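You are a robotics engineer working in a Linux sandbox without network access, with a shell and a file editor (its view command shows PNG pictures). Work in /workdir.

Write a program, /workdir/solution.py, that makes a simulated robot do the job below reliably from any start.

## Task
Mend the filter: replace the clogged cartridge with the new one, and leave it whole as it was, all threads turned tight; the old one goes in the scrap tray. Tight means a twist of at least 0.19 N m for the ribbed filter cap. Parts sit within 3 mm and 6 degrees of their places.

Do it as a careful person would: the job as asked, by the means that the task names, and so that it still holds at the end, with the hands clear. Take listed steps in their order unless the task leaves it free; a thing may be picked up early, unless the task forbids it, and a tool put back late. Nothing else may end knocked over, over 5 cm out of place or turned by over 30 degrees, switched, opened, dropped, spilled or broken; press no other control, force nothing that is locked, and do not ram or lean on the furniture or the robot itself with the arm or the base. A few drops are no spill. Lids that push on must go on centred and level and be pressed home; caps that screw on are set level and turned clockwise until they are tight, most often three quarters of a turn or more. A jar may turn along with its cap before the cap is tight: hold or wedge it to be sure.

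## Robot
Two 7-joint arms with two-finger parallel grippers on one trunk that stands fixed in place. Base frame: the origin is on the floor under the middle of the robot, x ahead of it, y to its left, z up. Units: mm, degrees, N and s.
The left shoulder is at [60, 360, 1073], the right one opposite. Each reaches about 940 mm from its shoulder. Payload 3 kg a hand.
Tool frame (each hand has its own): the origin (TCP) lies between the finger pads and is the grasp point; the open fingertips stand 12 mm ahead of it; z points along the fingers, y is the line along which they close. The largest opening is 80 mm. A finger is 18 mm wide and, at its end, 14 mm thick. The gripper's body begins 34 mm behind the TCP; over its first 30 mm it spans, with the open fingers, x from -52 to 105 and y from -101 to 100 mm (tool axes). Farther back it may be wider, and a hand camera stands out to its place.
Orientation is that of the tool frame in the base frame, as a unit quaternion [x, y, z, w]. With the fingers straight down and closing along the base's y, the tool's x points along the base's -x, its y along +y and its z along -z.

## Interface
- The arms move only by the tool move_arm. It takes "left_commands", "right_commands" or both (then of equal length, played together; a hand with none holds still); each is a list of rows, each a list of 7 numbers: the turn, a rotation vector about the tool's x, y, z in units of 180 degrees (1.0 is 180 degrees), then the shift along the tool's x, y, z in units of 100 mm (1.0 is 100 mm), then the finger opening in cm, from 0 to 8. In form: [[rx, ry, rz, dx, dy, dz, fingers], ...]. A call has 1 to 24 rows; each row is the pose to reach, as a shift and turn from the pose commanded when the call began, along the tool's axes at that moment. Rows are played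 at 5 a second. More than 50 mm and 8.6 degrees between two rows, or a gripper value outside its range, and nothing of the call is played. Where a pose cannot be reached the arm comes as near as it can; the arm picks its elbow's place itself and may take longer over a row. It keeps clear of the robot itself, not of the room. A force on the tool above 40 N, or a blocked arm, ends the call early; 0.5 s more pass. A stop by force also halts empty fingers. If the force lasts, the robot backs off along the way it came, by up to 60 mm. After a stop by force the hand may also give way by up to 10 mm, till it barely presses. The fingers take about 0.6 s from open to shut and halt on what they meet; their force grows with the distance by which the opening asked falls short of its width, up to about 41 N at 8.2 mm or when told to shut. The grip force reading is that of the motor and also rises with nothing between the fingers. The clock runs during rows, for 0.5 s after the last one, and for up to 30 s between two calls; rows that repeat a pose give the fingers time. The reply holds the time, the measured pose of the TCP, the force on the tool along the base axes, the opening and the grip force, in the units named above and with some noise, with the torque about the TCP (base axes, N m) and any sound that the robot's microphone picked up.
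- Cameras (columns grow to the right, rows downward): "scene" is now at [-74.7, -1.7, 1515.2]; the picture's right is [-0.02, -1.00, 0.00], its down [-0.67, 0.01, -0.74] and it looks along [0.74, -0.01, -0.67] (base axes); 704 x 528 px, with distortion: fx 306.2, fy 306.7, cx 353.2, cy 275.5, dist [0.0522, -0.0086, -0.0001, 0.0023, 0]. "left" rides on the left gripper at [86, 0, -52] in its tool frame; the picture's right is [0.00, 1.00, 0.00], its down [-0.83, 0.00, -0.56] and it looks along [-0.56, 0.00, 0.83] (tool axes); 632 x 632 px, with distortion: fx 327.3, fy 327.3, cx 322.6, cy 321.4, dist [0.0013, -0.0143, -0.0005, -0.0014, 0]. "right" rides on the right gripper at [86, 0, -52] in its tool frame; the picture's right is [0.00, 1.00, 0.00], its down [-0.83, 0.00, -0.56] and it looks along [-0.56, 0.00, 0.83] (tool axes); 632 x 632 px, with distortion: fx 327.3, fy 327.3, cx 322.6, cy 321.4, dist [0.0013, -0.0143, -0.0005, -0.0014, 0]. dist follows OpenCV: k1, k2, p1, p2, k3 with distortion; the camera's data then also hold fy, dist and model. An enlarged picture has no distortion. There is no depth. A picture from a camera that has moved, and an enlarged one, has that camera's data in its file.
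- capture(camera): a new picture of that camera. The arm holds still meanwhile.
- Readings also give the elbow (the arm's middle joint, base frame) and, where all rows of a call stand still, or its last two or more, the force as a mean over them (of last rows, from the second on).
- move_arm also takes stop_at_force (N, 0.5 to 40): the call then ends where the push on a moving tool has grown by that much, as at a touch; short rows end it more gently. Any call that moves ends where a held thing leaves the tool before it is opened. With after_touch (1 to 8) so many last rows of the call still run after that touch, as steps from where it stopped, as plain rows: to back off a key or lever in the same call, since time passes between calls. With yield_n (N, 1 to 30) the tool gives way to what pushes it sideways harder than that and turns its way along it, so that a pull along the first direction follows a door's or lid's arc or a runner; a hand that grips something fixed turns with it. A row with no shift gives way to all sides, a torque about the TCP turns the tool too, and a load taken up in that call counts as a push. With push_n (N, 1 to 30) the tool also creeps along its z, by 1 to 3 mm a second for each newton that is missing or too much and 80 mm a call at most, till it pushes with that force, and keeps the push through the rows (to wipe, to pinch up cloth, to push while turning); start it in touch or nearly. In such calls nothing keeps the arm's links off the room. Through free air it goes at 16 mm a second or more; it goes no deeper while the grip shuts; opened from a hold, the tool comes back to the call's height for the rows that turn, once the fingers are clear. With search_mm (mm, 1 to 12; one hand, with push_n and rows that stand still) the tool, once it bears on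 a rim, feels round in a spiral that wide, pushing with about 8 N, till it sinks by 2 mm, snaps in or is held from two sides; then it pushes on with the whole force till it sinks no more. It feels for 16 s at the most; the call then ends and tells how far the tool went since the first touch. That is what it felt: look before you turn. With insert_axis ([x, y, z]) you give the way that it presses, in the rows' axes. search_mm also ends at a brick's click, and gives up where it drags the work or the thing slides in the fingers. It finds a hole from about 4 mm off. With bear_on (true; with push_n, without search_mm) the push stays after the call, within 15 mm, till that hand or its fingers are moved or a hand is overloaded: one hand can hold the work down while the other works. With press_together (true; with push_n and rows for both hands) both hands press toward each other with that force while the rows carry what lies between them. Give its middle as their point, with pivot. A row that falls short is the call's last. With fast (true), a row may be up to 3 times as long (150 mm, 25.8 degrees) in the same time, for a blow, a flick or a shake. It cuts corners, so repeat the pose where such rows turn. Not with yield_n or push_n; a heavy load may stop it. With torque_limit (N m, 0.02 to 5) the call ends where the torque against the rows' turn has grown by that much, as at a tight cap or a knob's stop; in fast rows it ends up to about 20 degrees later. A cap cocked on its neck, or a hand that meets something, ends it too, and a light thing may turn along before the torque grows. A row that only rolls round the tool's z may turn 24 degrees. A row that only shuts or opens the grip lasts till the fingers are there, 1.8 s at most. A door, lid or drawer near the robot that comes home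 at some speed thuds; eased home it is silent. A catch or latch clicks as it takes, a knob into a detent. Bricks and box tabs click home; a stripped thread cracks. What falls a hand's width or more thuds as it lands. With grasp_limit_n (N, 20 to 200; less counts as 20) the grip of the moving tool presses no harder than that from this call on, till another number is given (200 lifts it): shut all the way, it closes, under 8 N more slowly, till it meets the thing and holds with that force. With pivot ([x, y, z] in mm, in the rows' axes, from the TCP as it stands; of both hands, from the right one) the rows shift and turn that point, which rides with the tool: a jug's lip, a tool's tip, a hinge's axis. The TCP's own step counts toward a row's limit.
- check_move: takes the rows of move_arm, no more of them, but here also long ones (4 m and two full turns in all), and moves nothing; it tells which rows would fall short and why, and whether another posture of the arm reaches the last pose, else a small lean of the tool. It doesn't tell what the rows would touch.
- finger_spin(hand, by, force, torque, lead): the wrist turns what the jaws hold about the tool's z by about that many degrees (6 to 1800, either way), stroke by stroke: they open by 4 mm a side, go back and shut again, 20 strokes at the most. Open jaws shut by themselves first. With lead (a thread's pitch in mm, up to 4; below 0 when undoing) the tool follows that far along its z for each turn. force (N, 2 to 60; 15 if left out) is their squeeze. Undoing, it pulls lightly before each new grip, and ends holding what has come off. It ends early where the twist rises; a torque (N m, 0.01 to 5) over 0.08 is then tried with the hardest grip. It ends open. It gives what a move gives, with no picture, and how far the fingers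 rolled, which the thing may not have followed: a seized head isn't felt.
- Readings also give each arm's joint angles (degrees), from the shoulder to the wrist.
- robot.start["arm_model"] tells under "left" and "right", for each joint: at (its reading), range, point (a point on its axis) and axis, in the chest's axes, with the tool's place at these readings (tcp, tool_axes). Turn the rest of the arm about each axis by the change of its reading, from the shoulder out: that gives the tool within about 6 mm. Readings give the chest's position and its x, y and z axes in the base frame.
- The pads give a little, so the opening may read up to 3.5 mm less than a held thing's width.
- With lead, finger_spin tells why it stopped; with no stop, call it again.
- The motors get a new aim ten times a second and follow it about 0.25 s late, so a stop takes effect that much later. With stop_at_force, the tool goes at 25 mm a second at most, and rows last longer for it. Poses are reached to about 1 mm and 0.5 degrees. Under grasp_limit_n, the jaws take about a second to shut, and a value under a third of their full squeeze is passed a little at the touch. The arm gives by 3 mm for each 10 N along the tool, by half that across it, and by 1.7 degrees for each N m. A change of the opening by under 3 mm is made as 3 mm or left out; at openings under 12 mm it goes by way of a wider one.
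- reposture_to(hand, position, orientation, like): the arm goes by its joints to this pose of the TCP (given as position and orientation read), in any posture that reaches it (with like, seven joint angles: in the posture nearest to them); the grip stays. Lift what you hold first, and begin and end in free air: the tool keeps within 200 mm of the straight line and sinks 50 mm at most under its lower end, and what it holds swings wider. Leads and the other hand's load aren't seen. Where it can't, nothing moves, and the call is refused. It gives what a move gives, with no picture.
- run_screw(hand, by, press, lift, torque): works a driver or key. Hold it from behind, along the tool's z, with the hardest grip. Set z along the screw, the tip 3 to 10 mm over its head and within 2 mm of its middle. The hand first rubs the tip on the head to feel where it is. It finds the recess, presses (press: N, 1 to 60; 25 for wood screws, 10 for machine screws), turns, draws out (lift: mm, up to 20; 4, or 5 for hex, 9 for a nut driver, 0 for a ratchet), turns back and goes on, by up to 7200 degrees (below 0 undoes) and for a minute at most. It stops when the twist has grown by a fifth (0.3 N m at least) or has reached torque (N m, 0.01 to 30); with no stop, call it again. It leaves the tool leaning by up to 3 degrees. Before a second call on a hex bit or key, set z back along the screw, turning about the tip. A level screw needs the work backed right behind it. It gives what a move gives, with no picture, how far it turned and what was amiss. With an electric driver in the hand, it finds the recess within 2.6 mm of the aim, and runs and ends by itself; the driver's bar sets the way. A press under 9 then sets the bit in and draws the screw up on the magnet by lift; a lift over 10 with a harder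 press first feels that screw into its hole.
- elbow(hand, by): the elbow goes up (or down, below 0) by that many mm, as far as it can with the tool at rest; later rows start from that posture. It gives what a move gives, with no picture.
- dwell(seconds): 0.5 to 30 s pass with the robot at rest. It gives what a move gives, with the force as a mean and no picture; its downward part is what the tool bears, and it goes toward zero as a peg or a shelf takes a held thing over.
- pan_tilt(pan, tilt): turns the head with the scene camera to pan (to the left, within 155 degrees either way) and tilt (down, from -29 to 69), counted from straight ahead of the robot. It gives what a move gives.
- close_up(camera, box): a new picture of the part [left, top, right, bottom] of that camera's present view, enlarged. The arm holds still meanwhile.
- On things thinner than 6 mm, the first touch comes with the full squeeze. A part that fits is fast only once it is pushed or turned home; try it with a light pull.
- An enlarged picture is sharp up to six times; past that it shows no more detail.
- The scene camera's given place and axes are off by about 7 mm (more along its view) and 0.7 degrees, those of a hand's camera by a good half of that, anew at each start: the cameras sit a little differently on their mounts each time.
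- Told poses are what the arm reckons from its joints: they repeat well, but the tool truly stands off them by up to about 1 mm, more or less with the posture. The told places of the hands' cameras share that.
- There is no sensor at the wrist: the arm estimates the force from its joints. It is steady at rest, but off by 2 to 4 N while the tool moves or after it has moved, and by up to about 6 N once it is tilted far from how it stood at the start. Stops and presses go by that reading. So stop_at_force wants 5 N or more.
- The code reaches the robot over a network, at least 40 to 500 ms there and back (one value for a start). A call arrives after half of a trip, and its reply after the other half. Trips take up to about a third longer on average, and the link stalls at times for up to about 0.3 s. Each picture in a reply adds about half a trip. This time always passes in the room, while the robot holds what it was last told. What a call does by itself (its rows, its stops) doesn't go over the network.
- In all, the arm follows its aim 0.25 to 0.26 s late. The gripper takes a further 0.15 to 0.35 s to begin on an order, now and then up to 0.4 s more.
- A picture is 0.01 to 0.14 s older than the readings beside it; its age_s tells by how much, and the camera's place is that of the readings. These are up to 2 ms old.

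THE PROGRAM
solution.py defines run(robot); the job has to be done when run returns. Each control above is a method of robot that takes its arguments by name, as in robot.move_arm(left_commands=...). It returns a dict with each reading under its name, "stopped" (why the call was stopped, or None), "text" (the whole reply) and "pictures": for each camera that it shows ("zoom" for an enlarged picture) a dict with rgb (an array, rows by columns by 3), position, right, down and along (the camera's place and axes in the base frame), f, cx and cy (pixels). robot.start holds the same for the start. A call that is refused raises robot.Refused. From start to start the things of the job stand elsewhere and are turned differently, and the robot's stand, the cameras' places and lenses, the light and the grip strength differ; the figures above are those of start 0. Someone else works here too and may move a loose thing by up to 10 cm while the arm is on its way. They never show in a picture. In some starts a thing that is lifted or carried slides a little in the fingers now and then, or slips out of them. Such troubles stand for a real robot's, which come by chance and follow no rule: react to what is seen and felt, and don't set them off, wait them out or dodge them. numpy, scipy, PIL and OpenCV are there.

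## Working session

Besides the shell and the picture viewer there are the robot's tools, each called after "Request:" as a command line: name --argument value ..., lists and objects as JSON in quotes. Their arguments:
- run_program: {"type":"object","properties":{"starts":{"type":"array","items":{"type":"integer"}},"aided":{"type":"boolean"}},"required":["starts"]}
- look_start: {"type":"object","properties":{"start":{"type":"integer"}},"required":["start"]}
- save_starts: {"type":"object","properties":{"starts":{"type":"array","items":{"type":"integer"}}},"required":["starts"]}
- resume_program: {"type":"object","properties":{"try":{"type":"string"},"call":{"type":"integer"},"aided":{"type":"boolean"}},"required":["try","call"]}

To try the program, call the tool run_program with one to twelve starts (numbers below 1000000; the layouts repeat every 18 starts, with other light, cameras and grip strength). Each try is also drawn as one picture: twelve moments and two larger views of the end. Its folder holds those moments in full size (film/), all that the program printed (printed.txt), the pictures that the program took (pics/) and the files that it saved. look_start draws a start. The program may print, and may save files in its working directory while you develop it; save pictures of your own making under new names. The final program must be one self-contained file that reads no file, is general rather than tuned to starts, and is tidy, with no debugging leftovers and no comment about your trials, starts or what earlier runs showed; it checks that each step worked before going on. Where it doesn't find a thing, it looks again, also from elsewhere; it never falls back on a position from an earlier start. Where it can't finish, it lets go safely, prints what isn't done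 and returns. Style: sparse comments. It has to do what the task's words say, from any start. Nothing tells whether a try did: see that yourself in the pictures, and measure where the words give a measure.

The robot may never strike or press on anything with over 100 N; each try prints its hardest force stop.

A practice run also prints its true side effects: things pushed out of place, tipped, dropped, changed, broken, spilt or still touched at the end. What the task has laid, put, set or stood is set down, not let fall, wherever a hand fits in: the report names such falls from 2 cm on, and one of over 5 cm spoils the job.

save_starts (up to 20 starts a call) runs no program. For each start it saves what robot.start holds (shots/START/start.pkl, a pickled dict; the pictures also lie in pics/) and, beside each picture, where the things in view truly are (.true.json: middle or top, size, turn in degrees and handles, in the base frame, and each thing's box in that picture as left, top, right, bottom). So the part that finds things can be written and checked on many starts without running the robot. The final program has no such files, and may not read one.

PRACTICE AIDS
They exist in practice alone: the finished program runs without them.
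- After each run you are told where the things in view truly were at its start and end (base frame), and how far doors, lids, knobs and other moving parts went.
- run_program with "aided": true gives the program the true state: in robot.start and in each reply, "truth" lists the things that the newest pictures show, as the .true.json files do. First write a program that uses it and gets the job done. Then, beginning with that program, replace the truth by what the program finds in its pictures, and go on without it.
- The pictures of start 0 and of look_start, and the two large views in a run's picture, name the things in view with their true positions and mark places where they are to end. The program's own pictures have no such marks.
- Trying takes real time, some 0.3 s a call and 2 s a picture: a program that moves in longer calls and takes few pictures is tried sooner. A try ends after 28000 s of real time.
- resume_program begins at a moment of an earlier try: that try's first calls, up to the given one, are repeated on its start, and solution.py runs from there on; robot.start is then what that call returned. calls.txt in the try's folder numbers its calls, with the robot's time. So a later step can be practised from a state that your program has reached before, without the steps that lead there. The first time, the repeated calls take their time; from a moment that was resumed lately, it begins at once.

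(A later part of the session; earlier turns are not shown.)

```bash
cd /workdir/dev; cat f_hands.py
```

```text
# ---------------------------------------------------------------- finding and handling

# Grades of merit.
FAINT, SEEN, CLEAR, SURE = 0.3, 0.42, 0.54, 0.6
# Views of a thing: the hand's extra tilt, its roll and its distance.
TWO_SIDES = ((0, -80, 55), (0, 0, 70))
ALL_ROUND = ((0, 0, 70), (0, 55, 45), (0, -105, 45), (25, -30, 40), (42, 0, 35))
# Sideways shifts to try, in the tool's axes, when a part does not go into its seat.
NUDGES = ((0, 0), (0, 0), (1.3, 0), (-1.3, 0), (0, 1.3), (0, -1.3), (2.6, 0), (-2.6, 0))
Find = namedtuple("Find", "merit part views")
Plan = namedtuple("Plan", "arm grip part axes goal goal_axes")


def grip_on(shape, height, slant, skew=0):
    """The shape in the tool's axes, gripped at that height with the fingers at that slant to its axis."""
    axis = UP @ pointing(0, slant) @ turn(UP * skew)
    return Part(shape, -height * axis, axis)


def grips_on(shape, lean, for_seat):
    """All ways to grip the shape as it rests at that lean, the straightest first."""
    for slant in sorted(range(-170, 181, 10), key=lambda s: abs(s - 2) + 25 * (s < 0)):
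        tips = 12 * math.cos(math.radians(slant)) + 9 * abs(math.sin(math.radians(slant)))
        if for_seat and abs(slant) > 70:
            continue
        if shape is CAP:
            yield grip_on(shape, 50 if abs(slant) <= 90 else 16, slant)
        elif shape is STOPPER:
            yield grip_on(shape, 13.5 + tips if for_seat else 11, slant)
        elif abs(slant) <= 110:
            yield grip_on(shape, 85 + max(tips, 9), slant)
    if shape is STOPPER and not for_seat:
        for tilt, skew in itertools.product((0, 15, -15), range(0, 360, 10)):
            yield grip_on(shape, 11, lean + tilt, skew)


def width_at(grip):
    """The least and the most that the fingers' opening may read in that grip."""
    if grip.shape is not STOPPER:
        return 2 * grip.shape.radius - 4.2, 2 * grip.shape.radius + 2.8
    return (11.5, 18.5) if -grip.foot @ grip.axis > 15 else (18.5, 35.5)


def opening_for(grip):
    return min(width_at(grip)[1] + (12 if grip.shape is STOPPER else 18.5), 80)


def give_of(part, sideways, up):
    lean = 0.01 if BODY in part.shape.members else 2 if part.lean < 15 else 8
    return sideways, sideways, up, lean, lean


class Worker:
    """Finds, takes and sets down parts with either arm."""

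    def __init__(self, robot):
        self.robot = robot
        self.right, self.left = self.arms = Arm(robot, "right"), Arm(robot, "left")
        self.head = Camera("scene")
        self.bench = Bench()
        self.busy = self.right
        self.unplaced = set()

    def reaches(self, arm, position, axes):
        joints = arm.solve(position, axes)
        return joints is not None and self.bench.clearance(arm.forearm(joints)) > 82

    def travel(self, arm, position, axes):
        """Goes to a pose, over whatever stands in the way."""
        lean, roll = arm.way(position, axes)
        hull = np.vstack([PALM, finger_points(arm.width)] + ([arm.held.surface()] if arm.held else []))
        t = np.linspace(0, 1, 22)[:, None]
        turning = arm.aim[1] @ turn(lean * t) @ turn(UP * roll * t)
        far = norm((position - arm.position)[:2]) > 80
        margin = 30 if arm.held else 20 if far else 10
        for height in np.arange(min(position[2], arm.position[2]), 1200, 10):
            start, end = (np.r_[p[:2], max(p[2], height)] for p in (arm.aim[0], position))
            line = start + t * (end - start)
            swept = hull @ turning.transpose(0, 2, 1) + line[:, None]
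            # Long ways also pass over the height of a cartridge, wherever it may stand by now.
            if self.bench.clearance(swept).min() > margin and (
                    not far or swept[..., 2].min() > self.bench.level + 105 + margin):
                break
        straight = arm.can_follow([*zip(line, turning), (position, axes)])
        if straight:
            if start[2] > arm.aim[0][2] + 3:
                arm.move(start)
            arm.move(end, axes)
        lowered = arm.forearm(arm.joints) + position - end - UP * 125
        if not straight or (abs(arm.joints[2]) > 35 and self.bench.clearance(lowered) < 82):
            # The wrist would wind itself up, or the elbow has swung: change the posture, high above everything.
            log("REPOSTURE", None, [straight, *arm.joints])
            start, end = (np.r_[p[:2], max(p[2], self.bench.level + 320)] for p in (arm.aim[0], end))
            (arm.move if arm.can_follow([(start, arm.aim[1])]) else arm.reposture)(start, arm.aim[1])
            arm.reposture(end, axes)
        if end[2] > position[2]:
            arm.move(position, axes)

    def rest(self, arm):
        """Draws the arm back in line with its shoulder, so that the elbow does not swing out."""
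        middle, ahead, back = (np.array([x, math.copysign(y, arm.shoulder[1]), 1120])
                               for x, y in ((660, 120), (660, 340), (420, 340)))
        if norm(arm.position - back) > 20:
            self.busy = arm
            for place in (middle, ahead) if arm.joints[5] < 15 else (ahead,):
                self.travel(arm, place, pointing(0))
                arm.reposture(*arm.aim)
            arm.move(back)

    def use(self, arm):
        self.rest(self.left if arm is self.right else self.right)
        self.busy = arm

    def by_nearness(self, *parts):
        return sorted(self.arms, key=lambda arm: max(norm(part.middle - arm.shoulder) for part in parts))

    def stretch(self, point):
        return min(norm(point[:2] - arm.shoulder[:2]) for arm in self.arms)

    def overviews(self):
        """Pictures from the head: as it stands, then turned to other directions."""
        for arm in self.arms:
            self.rest(arm)
        for direction in (None, (20, 45), (-20, 45), (0, 42)):
            if direction:
                self.robot.pan_tilt(pan=direction[0], tilt=direction[1])
            yield View(self.head, self.robot.capture(camera="scene")["pictures"]["scene"])

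    def view_of(self, arm, part, tilt=0, roll=0, distance=70):
        """A picture of the part from the arm's camera, if the arm gets near enough."""
        top = part.middle + UP * abs(part.axis[2]) * part.shape.height / 2
        hull = np.vstack([PALM, finger_points(80)])
        for extra, rise in itertools.product((0, 10, 20, 30, 45), (0, 30, 60, 90, 130)):
            axes = pointing(arm.bearing(top), min(tilt + extra, 50)) @ turn(UP * roll * arm.wrist_sense)
            position = top - axes[:, 2] * distance + UP * rise
            if (position[2] > self.bench.level + 130 and self.bench.clearance(position + hull @ axes.T) > 10
                    and self.reaches(arm, position, axes)):
                self.use(arm)
                self.travel(arm, position, axes)
                return arm.look()

    def study(self, arm, guess, stances=TWO_SIDES):
        """Measures a part near the guess from several sides. Returns None if it is not there."""
        others = self.bench.screens(guess)
        for _ in range(3):
            first = self.view_of(arm, guess, *stances[0])
            if first is None:
                return None
            part = fit([first], slide([first], guess, 32, others), others, give_of(guess, 4, 1))
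            hits = [(merit(first, part, others, 2) * self.bench.room_for(part), part)]
            if hits[0][0] < SURE or part.lean > 15 or guess.shape in self.unplaced:
                hits += self.bench.spot(first, guess.shape, guess.middle)
            score, part = max(hits, key=lambda hit: hit[0])
            log("first", part, [h[0] for h in hits], first)
            if score < SEEN:
                return None
            if norm(part.middle - guess.middle) < 40:
                break
            guess = part
        views = [first, *filter(None, (self.view_of(arm, part, *stance) for stance in stances[1:]))]
        if self.bench.in_tray(part.middle, -60):
            self.bench.tray = self.bench.tray.fitted(views, 15, sorted(range(-4, 5), key=abs))
            others = self.bench.screens(guess)
        if stances is ALL_ROUND:
            parts = [fit(views, part, others, give_of(part, 10, 10), (6, 5, 4, 3, 2, 1, 0.7), arm.camera)]
        else:
            parts = [fit(views, hit, others, give_of(hit, 5, 1 if len(hits) > 1 else 3), (5, 3, 2, 1, 0.7))
                     for s, hit in hits if s > score - 0.2 and norm(hit.middle - part.middle) < 40]
        part = max(parts, key=lambda p: likeness(views, p, others))
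        merits = [merit(view, part, others) for view in views]
        log("study", part, merits, *views)
        if np.mean(merits) > SEEN and min(merits) > FAINT:
            return Find(np.mean(merits), part, views)

    def sightings(self, shape):
        """Places where the shape may be: as the head sees the table, then as the hands do."""
        bench, whole = self.bench, next(self.overviews())
        table = whole.project(np.pad(GRID[bench.top > 0], ((0, 0), (0, 1)), constant_values=bench.level))
        (left, top), (right, bottom) = np.clip([table.min(0) - (10, 40), table.max(0) + 10], 0, whole.size - 1)
        hits, width = [], (right - left) * 0.4
        for x in np.linspace(left, right - width, 3):
            zoom = self.robot.close_up(camera="scene", box=[int(n) for n in (x, top, x + width, bottom)])
            hits += bench.spot(View(self.head, zoom["pictures"]["zoom"]), shape)
        tried = []
        for score, part in sorted(hits, key=lambda hit: -hit[0]):
            log("sighted", part, score)
            if score > SEEN and len(tried) < 3 and all(norm(part.middle - p) > 40 for p in tried):
                tried.append(part.middle)
                yield part
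        for y, x in itertools.product((350, 100, -150, -400), (580, 820)):
            mark = resting(CAP, np.array([x, y]), bench.level + 40)
            view = self.view_of(self.by_nearness(mark)[0], mark, 0, 0, 130)
            hits = bench.spot(view, shape) if view else []
            yield from (part for score, part in hits[:1] if score > SEEN + 0.08)

    def find(self, shape):
        """Finds a loose part, beginning where it was last seen."""
        bench = self.bench
        known = [bench.last_seen[shape]] if shape in bench.last_seen else []
        finds = []
        for guess in itertools.chain([bench.whole(known[0])] if shape in bench.parts else known, self.sightings(shape)):
            finds += filter(None, [self.study(self.by_nearness(guess)[0], guess)])
            if finds and finds[-1].merit > CLEAR:
                break
            if not finds:
                bench.forget(guess)
        if not finds:
            raise Trouble(f"the {shape.name} is nowhere to be seen")
        best = max(finds, key=lambda found: found.merit)
        bench.note(best.part)
        return best

    def still_there(self, view, part, others, within=3, least=SEEN):
        seen = fit([view], part, others, (2, 2, 0.3, 0.5, 0.5), (2, 1, 0.7))
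        log("there", seen, [merit(view, seen, others), *(seen.foot - part.foot)], view)
        if merit(view, seen, others) < least or norm(seen.middle - part.middle) > within:
            raise Trouble(f"the {part.shape.name} has moved")
        return seen

    def stances(self, grip, part):
        """The hand's outline, and the tool axes with which it holds the part there from above, clear of the table."""
        hull = np.vstack([PALM, finger_points(opening_for(grip)), finger_points(width_at(grip)[0])]) - grip.foot
        options = turn(np.arange(-180, 180, 15)[:, None] * part.axis) @ frame(part.axis) @ frame(grip.axis).T
        lowest = part.foot[2] + (options[:, 2] @ hull.T).min(1)
        return hull, options[(options[:, 2, 2] < -0.2) & (lowest > self.bench.level)]

    def fitting_axes(self, arm, grip, part, margin):
        """Tool axes with which the arm can hold the part at that place, and well above it."""
        bench = self.bench
        ignore, above = set(part.shape.members) | set(grip.shape.members), 140
        if bench.in_filter(part):
            ignore, above = ignore | set(bench.whole(bench.parts[BODY]).shape.members), 120
        hull, options = self.stances(grip, part)
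        easy = pointing(arm.bearing(part.middle), 10)
        for axes in options[np.argsort(-np.einsum("nij,ij->n", options, easy))]:
            if bench.clearance(part.foot + hull @ axes.T, ignore) > margin and all(
                    self.reaches(arm, part.foot - axes @ grip.foot + UP * up, axes) for up in (0, above)):
                return axes

    def plan(self, part, goals, for_seat):
        """An arm and a grip that take the part from where it is to one of the goals, which all lean alike."""
        shape = next(iter(part.shape.members))
        parts = [part, part.flipped()] if shape in (NEW, OLD) and part.lean > 45 else [part]
        grips = [g for g in grips_on(shape, part.lean, for_seat) if goals and len(self.stances(g, goals[0])[1])]
        for margin, grip, arm, part in itertools.product((12, 3), grips, self.by_nearness(part, *goals[:1]), parts):
            axes = self.fitting_axes(arm, grip, part, margin)
            for goal in goals if axes is not None else ():
                goal_axes = self.fitting_axes(arm, grip, goal, margin)
                if goal_axes is not None:
                    return Plan(arm, grip, part, axes, goal, goal_axes)

    def parking(self, shape, lean, near, room):
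        """The shape at that lean on free places within easy reach, the roomy ones first."""
        bench, places = self.bench, []
        free = [place for place in bench.free_places(near) if self.stretch(place) < 790][:250]
        for (least, count), place in itertools.product(((room, 6), (50, 12), (30, 16)), free):
            if len(places) < count and all(norm(place - other) > 55 for other in places) and bench.distance(
                    resting(CAP, place, bench.level + 10).surface(), shape.members) > least:
                places.append(place)
        # A part whose top points at the robot is the easiest to stand up.
        headings = sorted(range(0, 360, 45), key=lambda h: abs(h - 180) + 60 * np.random.rand()) if lean % 180 else [0]
        return [resting(shape, place, bench.level, lean, heading) for place in places for heading in headings]

    def reach_for(self, arm, grip, part, axes):
        """Brings the open fingers round the part."""
        position, axes = pose_for(grip, part, axes)
        self.use(arm)
        arm.opening = opening_for(grip)
        self.travel(arm, position + 45 * unit(UP - axes[2, 1] * axes[:, 1]), axes)
        self.still_there(arm.look(), part, self.bench.screens(part))
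        if arm.move(position, axes, step=5, stop_at_force=9) and norm(arm.position - position) > 5:
            raise Trouble(f"something is in the way of the {part.shape.name}")

    def close_on(self, arm, grip, limit=200):
        arm.jaws(0, grasp_limit_n=limit)
        log("closed", None, arm.width)
        least, most = width_at(grip)
        if not least < arm.width < most:
            raise Trouble(f"the fingers missed the {grip.shape.name}")

    def lift(self, arm, grip, part, height):
        self.bench.forget(part)
        self.unplaced |= set(part.shape.members)
        start = arm.aim[0]
        for spare in (2, 1, 0):
            arm.hold(part)
            arm.held_width = arm.width
            if all(arm.move(start + UP * 12, step=2, stop_at_force=10) for _ in range(2)):
                self.release(arm)
                raise Trouble(f"the {part.shape.name} is stuck")
            if arm.width > arm.held_width - 0.35 or not spare:
                break
            # The opening shrinks when a part slides toward the fingertips: grip it afresh.
            log("SLID", None, [arm.held_width, arm.width])
            arm.move(start, step=2, stop_at_force=6)
            arm.jaws(opening_for(grip))
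            arm.move(start)
            self.close_on(arm, grip)
        arm.move(start + UP * height)

    def pick(self, plan):
        self.reach_for(plan.arm, plan.grip, plan.part, plan.axes)
        self.close_on(plan.arm, plan.grip)
        clear = self.bench.level + (160 if plan.part.shape.height > 100 else 185) - plan.part.foot[2]
        self.lift(plan.arm, plan.grip, plan.part, clear if self.bench.in_filter(plan.part) else 30)

    def review(self, arm):
        """Looks how the held part sits in the fingers now."""
        view = arm.look()
        score, load = follow([view], arm.load, self.bench.screens(arm.held), 16, arm.axes.T[::2])
        log("held", load, [score, *(load.foot - arm.load.foot)], view)
        if score < FAINT:
            raise Trouble(f"the {load.shape.name} sits badly in the fingers")
        arm.hold(load)
        return view

    def lower(self, arm, goal):
        """Lowers the load till it touches. Returns by how much it then stands above the goal."""
        above = (arm.load.foot - goal.foot)[2]
        if above < 12 or not arm.rise(6 - above, 5, stop_at_force=7):
            arm.rise((goal.foot - arm.load.foot)[2] - 8, 1.5, stop_at_force=6)
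        log("lowered", arm.load, (arm.load.foot - goal.foot))
        return (arm.load.foot - goal.foot)[2]

    def release(self, arm):
        part = self.bench.note(arm.load)
        self.unplaced -= set(part.shape.members)
        arm.jaws(arm.width + 22)
        arm.rise(50)
        return part

    def seat(self, arm, goal, axes, base, height):
        """Puts the load into its seat on the base, lining the two up from that height."""
        self.travel(arm, *pose_for(arm.held, goal.shifted(UP * (height + 25)), axes))
        self.review(arm)
        for nudge in NUDGES:
            arm.move(*pose_for(arm.held, goal.shifted(UP * height), axes), step=12)
            for _ in range(3):
                seen = self.still_there(self.review(arm), base, self.bench.screens(base) + [arm.load], least=FAINT)
                aim = goal.shifted((seen.top - base.top + unit(axes.T[:2] * [1, 1, 0]).T @ nudge) * [1, 1, 0])
                position, axes = pose_for(arm.held, aim.shifted(UP * height), axes)
                off = norm(position - arm.position)
                arm.move(position, axes)
                if off < 2.5:
                    break
            if abs(self.lower(arm, goal)) < 4:
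                return self.release(arm)
            arm.rise(height - (arm.load.foot - goal.foot)[2])
        raise Trouble(f"the {goal.shape.name} does not go into its seat")

    def bare(self, view, goal, load):
        """Whether the view shows nothing but table or tray at the goal, as far as it shows the goal."""
        a = np.arange(0, 6.2, 0.3)
        ring = np.column_stack([np.cos(a), np.sin(a), 0 * a])
        floor = np.r_[goal.middle[:2], self.bench.level] + np.vstack([ring * r for r in (12, 28, 44)])
        rays = floor[:, None] + np.linspace(0, 1, 80)[:, None] * (view.eye - floor)[:, None]
        pixels = view.project(floor)
        seen = view.shows(pixels) & ~(load.contains(rays) | view.in_hand(rays)).any(1)
        colour = RED if self.bench.in_tray(goal.middle) else GREEN
        share = (sample(view.classes[..., colour].copy(), pixels)[seen] > 0.3).sum()
        log("bare", None, [share, seen.sum()])
        return share >= 0.75 * seen.sum() or seen.sum() < 15

    def set_down(self, arm, goal, axes):
        """Sets the load down on the table or in the tray."""
        self.travel(arm, *pose_for(arm.held, goal.shifted(UP * 125), axes))
        if not self.bare(self.review(arm), goal, arm.load):
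            raise Trouble(f"the place for the {goal.shape.name} is not free")
        for _ in range(3):
            arm.move(*pose_for(arm.held, goal.shifted(UP * 25), axes))
            self.review(arm)
            arm.move(*pose_for(arm.held, goal.shifted(UP * 20), axes))
            if abs(self.lower(arm, goal)) < 6:
                return self.release(arm)
        raise Trouble(f"the {goal.shape.name} does not come down where it should")

    def park(self, arm, near):
        """Sets the load down on a free place."""
        shape = arm.held.shape
        for margin, lean in itertools.product((20, 4), shape.leans[:2]):
            for goal in self.parking(shape, lean, near, 60):
                axes = self.fitting_axes(arm, arm.held, goal, margin)
                if axes is not None:
                    return self.set_down(arm, goal, axes)
        raise Trouble(f"there is no room for the {shape.name}")

    def stopover(self, part):
        """A plan that puts the part where there is room, and closer to upright if it can."""
        for lean in (37, 60, 120, 140, 180) if part.shape is STOPPER else part.shape.leans:
            goals = [goal for goal in self.parking(part.shape, lean, np.array([520, part.middle[1] / 2]), 100)
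                     if abs(lean - part.lean) > 15 or norm(goal.middle - part.middle) > 60]
            plan = self.plan(part, goals, False)
            if plan:
                return plan

    def carry_out(self, plan):
        self.pick(plan)
        self.set_down(plan.arm, plan.goal, plan.goal_axes)

    def ways_out(self, part):
        """Shifts that give the part more room or bring it nearer: the best first, the oblique ones last."""
        bench, across = self.bench, frame(part.axis)[:, 1]

        def room(shift):
            return bench.distance(part.surface() + shift, part.shape.members)

        def ease(shift):
            return min(room(shift), 120) - max(self.stretch(part.middle + shift) - 760, 0) - 0.1 * norm(shift)

        for first in (0, 45):
            ways = [turn(UP * a) @ across * length for a in range(first, 360, 90) for length in (50, 130)]
            for way in sorted(ways, key=ease, reverse=True):
                if (ease(way) > ease(0 * UP) + 10
                        and bench.from_edge(part.middle + way) > min(bench.from_edge(part.middle) - 20, 90)
                        and min(room(way * k / 6) for k in range(1, 7)) > min(room(0 * UP), 0) - 8):
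                    yield way

    def pushing_poses(self, arm, part, way):
        """(start, end, axes) with which the shut fingertips push the part along that way."""
        bench, fingers, top = self.bench, finger_points(0), part.surface()[:, 2].max()
        # With no room behind the part, the fingertips wedge it forward as they come down.
        for (gap, margin), tilt, yaw, roll, depth in itertools.product(
                ((10, 5), (-6, -4)), (0, 15, 25, 35, 50), (0, -35, 35), range(0, 360, 30), (0.8, 0.55, 0.3)):
            axes = pointing(arm.bearing(part.middle) + yaw, tilt) @ turn(UP * roll)
            height = top - depth * (top - bench.level) - (fingers @ axes[2]).min()
            line = np.r_[(part.middle - 12 * axes[:, 2])[:2], height] - np.arange(110, 0, -2)[:, None] * unit(way)
            touches = line[part.contains(line[:, None] + fingers @ axes.T).any(1)]
            if len(touches) and from_part(touches[0] + PALM @ axes.T, part).min() > 2:
                start, end = touches[0] - gap * unit(way), touches[0] + way
                path = np.vstack([start + UP * 40, np.linspace(start, end, 6)])[:, None]
                if (bench.clearance(path + fingers @ axes.T, part.shape.members).min() > margin
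                        and bench.clearance(path + PALM @ axes.T, part.shape.members).min() > 6
                        and all(self.reaches(arm, position, axes) for position in (start, start + UP * 60, end))):
                    yield start, end, axes

    def push_clear(self, part):
        """Pushes a part that no grip fits toward a better place. Returns whether it could."""
        for way, arm in itertools.product(self.ways_out(part), self.by_nearness(part)):
            for start, end, axes in self.pushing_poses(arm, part, way):
                log("push", part, [*way, *axes[:, 2]])
                self.use(arm)
                arm.opening = 1.0
                self.travel(arm, start + UP * 60, axes)
                self.still_there(arm.look(), part, self.bench.screens(part), least=FAINT)
                self.unplaced |= set(part.shape.members)
                arm.move(start, step=3, stop_at_force=7)
                arm.move(end + UP * (arm.aim[0] - start)[2], step=4, stop_at_force=10)
                self.bench.note(part.shifted(way + (arm.aim[0] - end) * [1, 1, 0]))
                arm.move(arm.aim[0] - 6 * unit(way) + UP * 70, step=10)
                arm.jaws(80)
                return True
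        return False

    def fetch(self, part, goals):
        """Takes the part so that it can be put at one of the goals; first turns it or makes room, if need be."""
        bench, shape, cleared = self.bench, next(iter(part.shape.members)), set()
        for _ in range(6):
            plan = self.plan(part, goals, goals[0].lean < 45) or self.plan(part, goals[1:], False)
            if plan:
                self.pick(plan)
                return plan
            neighbours = (self.find(other.shape).part for other in bench.others(part) if other.shape not in cleared
                          and not bench.in_filter(other) and norm((other.middle - part.middle)[:2]) < 150)
            plan = next(filter(None, map(self.stopover, itertools.chain([part], neighbours))), None)
            if plan:
                self.carry_out(plan)
                cleared |= set(plan.part.shape.members)
            elif not self.push_clear(part):
                break
            part = self.find(shape).part
        raise Trouble(f"the {part.shape.name} cannot be gripped where it is")

    def let_go(self):
        """After a trouble: frees the busy hand and raises it."""
        arm, bench = self.busy, self.bench
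        if arm.held:
            try:
                arm.rise(max(bench.level + 190 - arm.load.surface()[:, 2].min(), 1))
                self.park(arm, arm.position)
                return
            except Trouble as trouble:
                print(f"Trouble: {trouble}.")
        if arm.held:
            arm.rise(bench.level + 10 - arm.position[2], 4, stop_at_force=7)
        bench.missing = self.unplaced - set(bench.parts)
        for shape in bench.missing:
            bench.last_seen[shape] = resting(shape, arm.position, bench.level)
        arm.jaws(max(arm.opening, arm.width + 15 * (arm.opening == 0), 30))
        arm.rise(min(max(bench.level + 220 - arm.position[2], 5), 150))
```

```bash
cd /workdir/dev; cat a_head.py b_shapes.py e_world.py
```

```text
"""Replaces the clogged cartridge of the washer filter. Units: mm, degrees, N."""
import itertools
import math
from collections import Counter, namedtuple

import cv2
import numpy as np
from scipy.spatial.transform import Rotation

UP = np.array([0.0, 0.0, 1.0])
norm = np.linalg.norm


def unit(v):
    return v / np.maximum(norm(v, axis=-1, keepdims=True), 1e-9)


def turn(vector):
    return Rotation.from_rotvec(vector, degrees=True).as_matrix()


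def rotvec(rotation):
    return Rotation.from_matrix(rotation).as_rotvec(degrees=True)


def angle(a, b):
    return math.degrees(math.acos(np.clip(a @ b, -1, 1)))


def frame(axis):
    """Axes with z along the given one and y level."""
    y = unit(np.cross(UP, axis)) if norm(axis[:2]) > 1e-4 else np.array([0.0, 1.0, 0.0])
    return np.column_stack([np.cross(y, axis), y, axis])


def swing(a, b):
    """The shortest rotation vector that takes direction a to b."""
    return unit(np.cross(a, b)) * angle(a, b)


def pointing(yaw, tilt=0.0):
    """Tool axes with the fingers down, leaning by tilt toward the direction yaw."""
    return turn(UP * yaw) @ turn([0, -tilt, 0]) @ np.diag([-1.0, 1.0, -1.0])


def ramp(x, low, high):
    return np.clip((x - low) / (high - low), 0, 1)


class Trouble(Exception):
    """A step did not work out and has to be tried afresh."""


# ---------------------------------------------------------------- shapes

class Shape:
    """A round solid made of pieces: (colour, outline as (radius, height) pairs).
    leans: the angles from upright at which it can rest on a table."""

    def __init__(self, name, leans, *pieces):
        self.name, self.leans = name, leans
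        self.members = {self: 0.0}
        self.pieces = [(colour, np.array(line, float)) for colour, line in pieces]
        self.corners = np.vstack([line for _, line in self.pieces])
        self.radius, self.height = self.corners.max(0)
        self.section = np.zeros((int(self.height * 4) + 24, int(self.radius * 4) + 24), np.uint8)
        for _, line in self.pieces:
            cv2.fillPoly(self.section, [np.int32(np.round(line * 4) + [0, 12])], 1)
        self.section = cv2.erode(self.section, np.ones((5, 5), np.uint8)) > 0

    def under(self, other, height):
        """This shape and another that stands on it at that height, taken as one."""
        both = Shape(self.name, (0,), *self.pieces, *[(c, line + [0, height]) for c, line in other.pieces])
        both.members = {**self.members, other: height}
        return both


class Part(namedtuple("Part", "shape foot axis")):
    """A shape somewhere in the room."""

    def point(self, height):
        return self.foot + height * self.axis

    @property
    def middle(self):
        return self.point(self.shape.height / 2)

    @property
    def top(self):
        return self.point(self.shape.height)

    @property
    def lean(self):
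        return angle(self.axis, UP)

    def shifted(self, shift):
        return self._replace(foot=self.foot + shift)

    def flipped(self):
        return Part(self.shape, self.top, -self.axis)

    def carrying(self, shape, height):
        return Part(shape, self.point(height), self.axis)

    def surface(self):
        """A few points all over the outside."""
        a = np.arange(0, 6.2, np.pi / 6)
        ring = np.column_stack([np.cos(a), np.sin(a)]) @ frame(self.axis).T[:2] * self.shape.radius
        return np.vstack([self.point(h) + ring for h in np.linspace(0, self.shape.height, 4)])

    def contains(self, points):
        d = points - self.foot
        h = d @ self.axis
        r = np.sqrt(np.maximum(np.einsum("...i,...i", d, d) - h * h, 0))
        rows, columns = self.shape.section.shape
        return self.shape.section[np.clip(h * 4 + 12.5, 0, rows - 1).astype(int),
                                  np.minimum(r * 4 + 0.5, columns - 1).astype(int)]

    def edges(self, eye, spacing):
        """Points on the rims and flanks as seen from eye, with their tangents and colours."""
        axes = frame(self.axis)
        e = (eye - self.foot) @ axes
        bearing, distance = math.atan2(e[1], e[0]), max(math.hypot(e[0], e[1]), 1e-6)
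        points, tangents, colours = [], [], []
        for colour, line in self.shape.pieces:
            if colour is None:
                continue
            before = sum(map(len, points))
            for r, h in line[line[:, 0] > 0]:
                a = bearing + np.linspace(0, 2 * np.pi, int(6.3 * r / spacing) + 6, endpoint=False)
                points.append(np.column_stack([r * np.cos(a), r * np.sin(a), np.full_like(a, h)]))
                tangents.append(np.column_stack([-np.sin(a), np.cos(a), 0 * a]))
            for (r0, h0), (r1, h1) in zip(line, line[1:]):
                if h1 - h0 < 3:
                    continue
                cosine = (r0 + (r1 - r0) / (h1 - h0) * (e[2] - h0)) / distance
                for side in (-1, 1) if abs(cosine) < 1 else ():
                    a = bearing + side * math.acos(cosine)
                    p, q = (np.array([r * math.cos(a), r * math.sin(a), h]) for r, h in ((r0, h0), (r1, h1)))
                    t = np.linspace(0, 1, int((h1 - h0) / spacing) + 3)[1:-1, None]
                    points.append(p + t * (q - p))
                    tangents.append(0 * t + unit(q - p))
            colours += [colour] * (sum(map(len, points)) - before)
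        return np.vstack(points) @ axes.T + self.foot, np.vstack(tangents) @ axes.T, np.array(colours)


BLUE, WHITE, BROWN, BLACK, RED, GREEN = range(6)
CARTRIDGE_OUTLINE = [(6.5, 0), (16.8, 0.5), (16.8, 107.3), (6.5, 108.1)]
NEW = Shape("new cartridge", (0, 90), (WHITE, CARTRIDGE_OUTLINE))
OLD = Shape("old cartridge", (0, 90), (BROWN, CARTRIDGE_OUTLINE))
CAP = Shape("cap", (0, 90, 180),
            (BLUE, [(23, 0), (27.1, 0), (27.1, 60), (23.8, 66), (0, 66), (0, 63), (22.9, 63)]))
STOPPER = Shape("stopper", (0, 37, 120, 180),
                (BLACK, [(0, 0), (5.7, 0), (5.7, 8), (16.3, 8.1), (16.2, 12), (7.9, 12.1), (7.8, 26.7), (0, 27)]))
BODY = Shape("filter", (0,),
             (BLUE, [(0, 10), (28.2, 10), (28.2, 40.5), (0, 41)]),
             (None, [(0, 0), (22, 0), (22, 105), (0, 105)]),
             (BLUE, [(19.6, 105.2), (26.8, 105.1), (26.9, 108.9), (22.1, 109), (22.1, 124.7), (20.1, 125.1)]))
# Heights of the parts' feet in the whole filter.
SEATS = {OLD: 43.0, NEW: 43.0, STOPPER: 143.0, CAP: 109.0}
THREAD, PITCH = 9.0, 3.0
CLOSED = BODY.under(CAP, SEATS[CAP])


# ---------------------------------------------------------------- the bench

CELL = 5.0
GRID = np.stack(np.meshgrid(np.arange(250, 1300, CELL), np.arange(-900, 900, CELL), indexing="ij"), -1)


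def resting(shape, place, floor, lean=0.0, heading=0.0):
    """The shape with its middle over that place, lying on the floor at that lean."""
    axis = turn(UP * heading) @ turn([0, lean, 0]) @ UP
    r, h = shape.corners.T
    lowest = (h * axis[2] - r * norm(axis[:2])).min()
    return Part(shape, np.r_[place[:2] - axis[:2] * shape.height / 2, floor - lowest], axis)


def from_cylinder(points, foot, axis, radius, height):
    h = (points - foot) @ axis
    r = norm(points - foot - h[..., None] * axis, axis=-1)
    return from_box(np.stack([r - radius, abs(h - height / 2) - height / 2], -1))


def from_part(points, part):
    return from_cylinder(points, part.foot, part.axis, part.shape.radius, part.shape.height)


def from_box(beyond):
    return norm(np.maximum(beyond, 0), axis=-1) + np.minimum(beyond.max(-1), 0)


def finger_points(opening):
    return np.array([(x, s * (opening / 2 + y + (0.8 * max(-z - 5, 0) if y else 0)), z) for s in (-1, 1)
                     for x in (-9, 0, 9) for y in (0, 7, 14) for z in (12, 4, -4, -12, -22, -32)])


PALM = np.array([(x, y, z) for x in np.linspace(-52, 105, 12) for z in (-34, -50, -66, -85)
                 for y in np.linspace(-1, 1, 15) * np.interp(x, [35, 105], [101, 26])]
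                + [(65 * math.cos(a), 65 * math.sin(a), z) for a in np.arange(0, 6.2, 0.5)
                   for z in (-120, -160, -200, -240)])


class Slab(namedtuple("Slab", "origin axes")):
    """Something oblong on the table. size: half its length, half its width, and its height."""

    def local(self, points):
        return (points - self.origin) @ self.axes

    def covers(self, points, margin=0.0):
        return (abs(self.local(points))[..., :2] < self.size[:2] - margin).all(-1)

    def outline(self, eye):
        """The edges of the green table around it."""
        t, sides = np.linspace(-0.8, 0.8, 20)[:, None], np.r_[np.eye(3)[:2], -np.eye(3)[:2]]
        points = self.origin + np.vstack([self.size * (s + t * np.cross(UP, s)) for s in sides]) @ self.axes.T
        inward = -np.repeat(sides, len(t), 0) @ self.axes.T
        points[:, 2] += self.size[2] * (((eye - points) * inward).sum(1) > 0)
        return Edges(points, inward, np.full(len(points), GREEN), np.ones(len(points), bool))

    def fitted(self, views, span, turns):
        """Itself shifted by up to span and turned by one of the angles, as it matches the views best."""
        shifts, tried = np.array(list(itertools.product(range(-span, span + 1), range(-span, span + 1), [0]))), []
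        for degrees in turns:
            slab = self._replace(axes=turn(UP * degrees) @ self.axes)
            scores = sum(view.match(slab.outline(view.eye), shifts, 2) for view in views) - 0.002 * norm(shifts, axis=1)
            tried.append((scores.max(), slab._replace(origin=slab.origin + shifts[scores.argmax()])))
        return max(tried, key=lambda t: t[0])[1]


class Plate(Slab):
    size = np.array([80.0, 75.0, 10.0])

    def distance(self, points):
        return from_box(abs(self.local(points)) - self.size - (3, 3, 0))


class Tray(Slab):
    size, floor = np.array([100.0, 75.0, 35.0]), 4.0

    def distance(self, points):
        p = self.local(points)
        wall = abs(from_box(abs(p[..., :2]) - self.size[:2] + 2)) - 4
        return from_box(np.stack([wall, p[..., 2] - self.size[2]], -1))

    def contains(self, points):
        return self.distance(points) < -1


class Card(Slab):
    """The leaflet, which leans back from its front edge. size: its depth, half its width, and its height."""
    size = np.array([134.0, 210.0, 265.0])

    def distance(self, points):
        p, (depth, width, height) = self.local(points), self.size
        face = p @ unit(np.array([-height, 0, depth]))
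        return from_box(np.stack([face, abs(p[..., 1]) - width, p[..., 2] - height], -1)) - 5


class Bench:
    """Where things were last seen, and the room they leave."""

    def __init__(self):
        self.level = 740.0
        self.top = self.free = self.tray = self.card = self.plate = None
        self.sides = -np.inf, np.inf
        self.parts, self.last_seen, self.missing = {}, {}, set()

    def note(self, part):
        for shape, height in part.shape.members.items():
            self.parts[shape] = self.last_seen[shape] = part.carrying(shape, height)
            self.missing.discard(shape)
        return part

    def forget(self, part):
        for shape in part.shape.members:
            self.parts.pop(shape, None)

    def others(self, part):
        return [other for shape, other in self.parts.items() if shape not in part.shape.members]

    def screens(self, part):
        """All that may hide some of the part."""
        return self.others(part) + ([self.tray] if self.tray else [])

    def whole(self, part):
        """The part together with all that stands on it."""
        shape = part.shape
        for other in self.others(part):
            if norm((other.middle - part.top)[:2]) < 28 and other.foot[2] > part.foot[2] + 20 and (
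                    other.top[2] > part.top[2]):
                shape = shape.under(other.shape, (other.foot - part.foot) @ part.axis)
        return part._replace(shape=shape)

    def chart(self, view):
        pixels = view.project(np.dstack([GRID, np.full(GRID.shape[:2], self.level)]))
        green = np.uint8((sample(view.classes[..., GREEN].copy(), pixels) > 0.4) & view.shows(pixels))
        green = cv2.morphologyEx(cv2.medianBlur(green, 3), cv2.MORPH_OPEN, np.ones((3, 3), np.uint8))
        outline = max(cv2.findContours(green, cv2.RETR_EXTERNAL, cv2.CHAIN_APPROX_SIMPLE)[0], key=cv2.contourArea)
        top = cv2.fillConvexPoly(0 * green, cv2.convexHull(outline), 1)
        self.top, self.free = (cv2.distanceTransform(m, cv2.DIST_L2, 5) * CELL for m in (top, green & top))
        self.sides = np.percentile(GRID[top > 0, 1], (1, 99)) + (-70, 70)

    def find_tray(self, view):
        floor = np.dstack([GRID, np.full(GRID.shape[:2], self.level + Tray.size[2] * 0.7)])
        pixels = view.project(floor)
        red = (sample(view.classes[..., RED].copy(), pixels) > 0.5) & view.shows(pixels) & (self.top > 0)
        red = cv2.morphologyEx(np.uint8(red), cv2.MORPH_OPEN, np.ones((2, 2), np.uint8))
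        if red.sum() * CELL ** 2 < 1.5 * Tray.size[0] * Tray.size[1]:
            return False
        centre, size, heading = cv2.minAreaRect(np.float32(GRID[red > 0]))
        if abs(np.sort(size)[::-1] / 2 - Tray.size[:2] - 4).max() > 16:
            return False
        self.tray = Tray(np.r_[centre, self.level], turn(UP * (heading + 90 * (size[0] < size[1]))))
        return True

    def find_card(self, view):
        t = np.linspace(0, 1, 24)[:, None]
        corners = [Card.size * c for c in ([0, -1, 0], [0, 1, 0], [1, 1, 1], [1, -1, 1])]
        sides = [(corners[0], corners[1], -unit(Card.size * [1, 0, 1])),
                 (corners[1], corners[2], [0, 1, 0]), (corners[0], corners[3], [0, -1, 0])]
        points = np.vstack([a + t * (b - a) for a, b, _ in sides])
        normals = np.vstack([0 * t + n for _, _, n in sides])
        places = GRID[::3, ::3][self.top[::3, ::3] > 100]
        places, headings, reach = np.c_[places, np.full(len(places), self.level)], np.arange(-45, 46, 5), 14
        for _ in range(2):
            tried = []
            for heading in headings:
                axes = turn(UP * heading)
                edges = Edges(points @ axes.T + places.mean(0), normals @ axes.T,
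                              np.full(len(points), WHITE), np.ones(len(points), bool))
                scores = view.match(edges, places - places.mean(0), reach)
                tried.append((scores.max(), heading, places[scores.argmax()]))
            score, heading, place = max(tried, key=lambda t: t[0])
            places = place + [(x, y, 0) for x in range(-18, 19, 3) for y in range(-18, 19, 3)]
            headings, reach = heading + np.arange(-4, 5), 5
        if score > 0.35:
            self.card = Card(place, turn(UP * heading))

    def in_filter(self, part):
        return norm((part.middle - self.parts[BODY].foot)[:2]) < 28

    def in_tray(self, point, margin=0.0):
        return self.tray.covers(point, margin) if self.tray else np.zeros(point.shape[:-1], bool)

    def clearance(self, points, ignore=()):
        """The least distance of the points from the table and from all else."""
        return np.minimum(points[..., 2].min(-1) - self.level + 4, self.distance(points, ignore))

    def distance(self, points, ignore=()):
        """The least distance of the points from what stands on the table and from a wall beside it."""
        gaps = [points[..., 1] - self.sides[0], self.sides[1] - points[..., 1]]
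        for shape, part in self.parts.items():
            if shape not in ignore:
                gaps.append(from_part(points, part))
            if shape is BODY:
                gaps.append(from_cylinder(points, part.foot, UP, 62, 38))
            # A missing part may hang on the filter.
            if shape is BODY and self.missing:
                gaps.append(from_cylinder(points, part.top, UP, 62, 95))
        gaps += [slab.distance(points) for slab in (self.tray, self.card, self.plate) if slab]
        return np.min(gaps, axis=0).min(-1)

    def room_for(self, part):
        """Whether no other known thing takes up the part's place."""
        others = [] if BODY in part.shape.members else self.others(part)
        return (all(from_part(part.middle, other) > 0 for other in others)
                and (not self.card or self.card.distance(part.middle) > -20))

    def from_edge(self, point):
        return self.top[tuple(np.clip((point[:2] - GRID[0, 0]) // CELL, 0, np.add(self.top.shape, -1)).astype(int))]

    def free_places(self, near):
        """Places on the bare table, well away from its edge, the nearest first."""
        places, room = GRID[::6, ::6], np.minimum(self.top[::6, ::6] - 30, self.free[::6, ::6] + 15)
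        cost = norm(places - near[:2], axis=-1) - 2 * np.minimum(room, 110)
        return places[room > 60][np.argsort(cost[room > 60])]

    def spot(self, view, shape, near=None, leans=None):
        """The best matches, as (merit, part), of the shape resting on the table in this view."""
        places = GRID[self.top > 0]
        if near is not None:
            places = places[norm(places - near[:2], axis=1) < 150]
        places = np.c_[places, np.zeros(len(places))]
        places[:, 2] = Tray.floor * self.in_tray(places)
        if self.plate and BODY not in shape.members:
            places[self.plate.covers(places), 2] = Plate.size[2]
        others = self.screens(Part(shape, None, None))
        tint = view.classes[..., shape.pieces[0][0]].copy()
        hits = []
        for lean in leans or shape.leans:
            span = 1 if lean % 180 == 0 else 180 if shape in (NEW, OLD) else 360
            for heading in np.arange(0, span, 1100 / shape.height):
                part = resting(shape, np.zeros(2), self.level, lean, heading)
                shifts = places
                for height in (0.25, 0.8) if shape.height > 120 else (0.3, 0.5, 0.7):
                    pixels = view.project(part.point(height * shape.height) + shifts)
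                    i, j = np.clip(pixels + 0.5, 0, view.size - 1).astype(int).T
                    keep = view.shows(pixels) & ((tint[j, i] > 0.3) | (height == 0.25))
                    shifts = shifts[keep]
                squares = shifts[:, 0] // 80 * 100 + shifts[:, 1] // 80
                for square in np.unique(squares):
                    group = shifts[squares == square]
                    here = part.shifted(group.mean(0))
                    scores = view.match(view.edges(here, spacing=5), group - group.mean(0), 4)
                    hits.append((scores.max(), part.shifted(group[scores.argmax()])))
        found = []
        for score, part in sorted(hits, key=lambda h: -h[0]):
            twins = [p for _, p in found if norm(p.middle - part.middle) < 30]
            if score < 0.3 or len(found) >= 6:
                break
            alike = [p for p in twins if abs(p.lean - part.lean) < 15]
            if (len(alike) < 2 and all(angle(p.axis, part.axis) > 50 for p in alike)
                    and (near is not None or len(twins) < 3)
                    and view.edges(part, others, 5).outer.sum() > view.edges(part, (), 5).outer.sum() / 3):
                lean = 8 if part.lean % 180 > 1 else 0.1
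                part = fit([view], part, others, (8, 8, 2, lean, lean), (5, 3, 2))
                if self.room_for(part):
                    found.append((merit(view, part, others, 1.5), part))
        return sorted(found, key=lambda f: -f[0])
```

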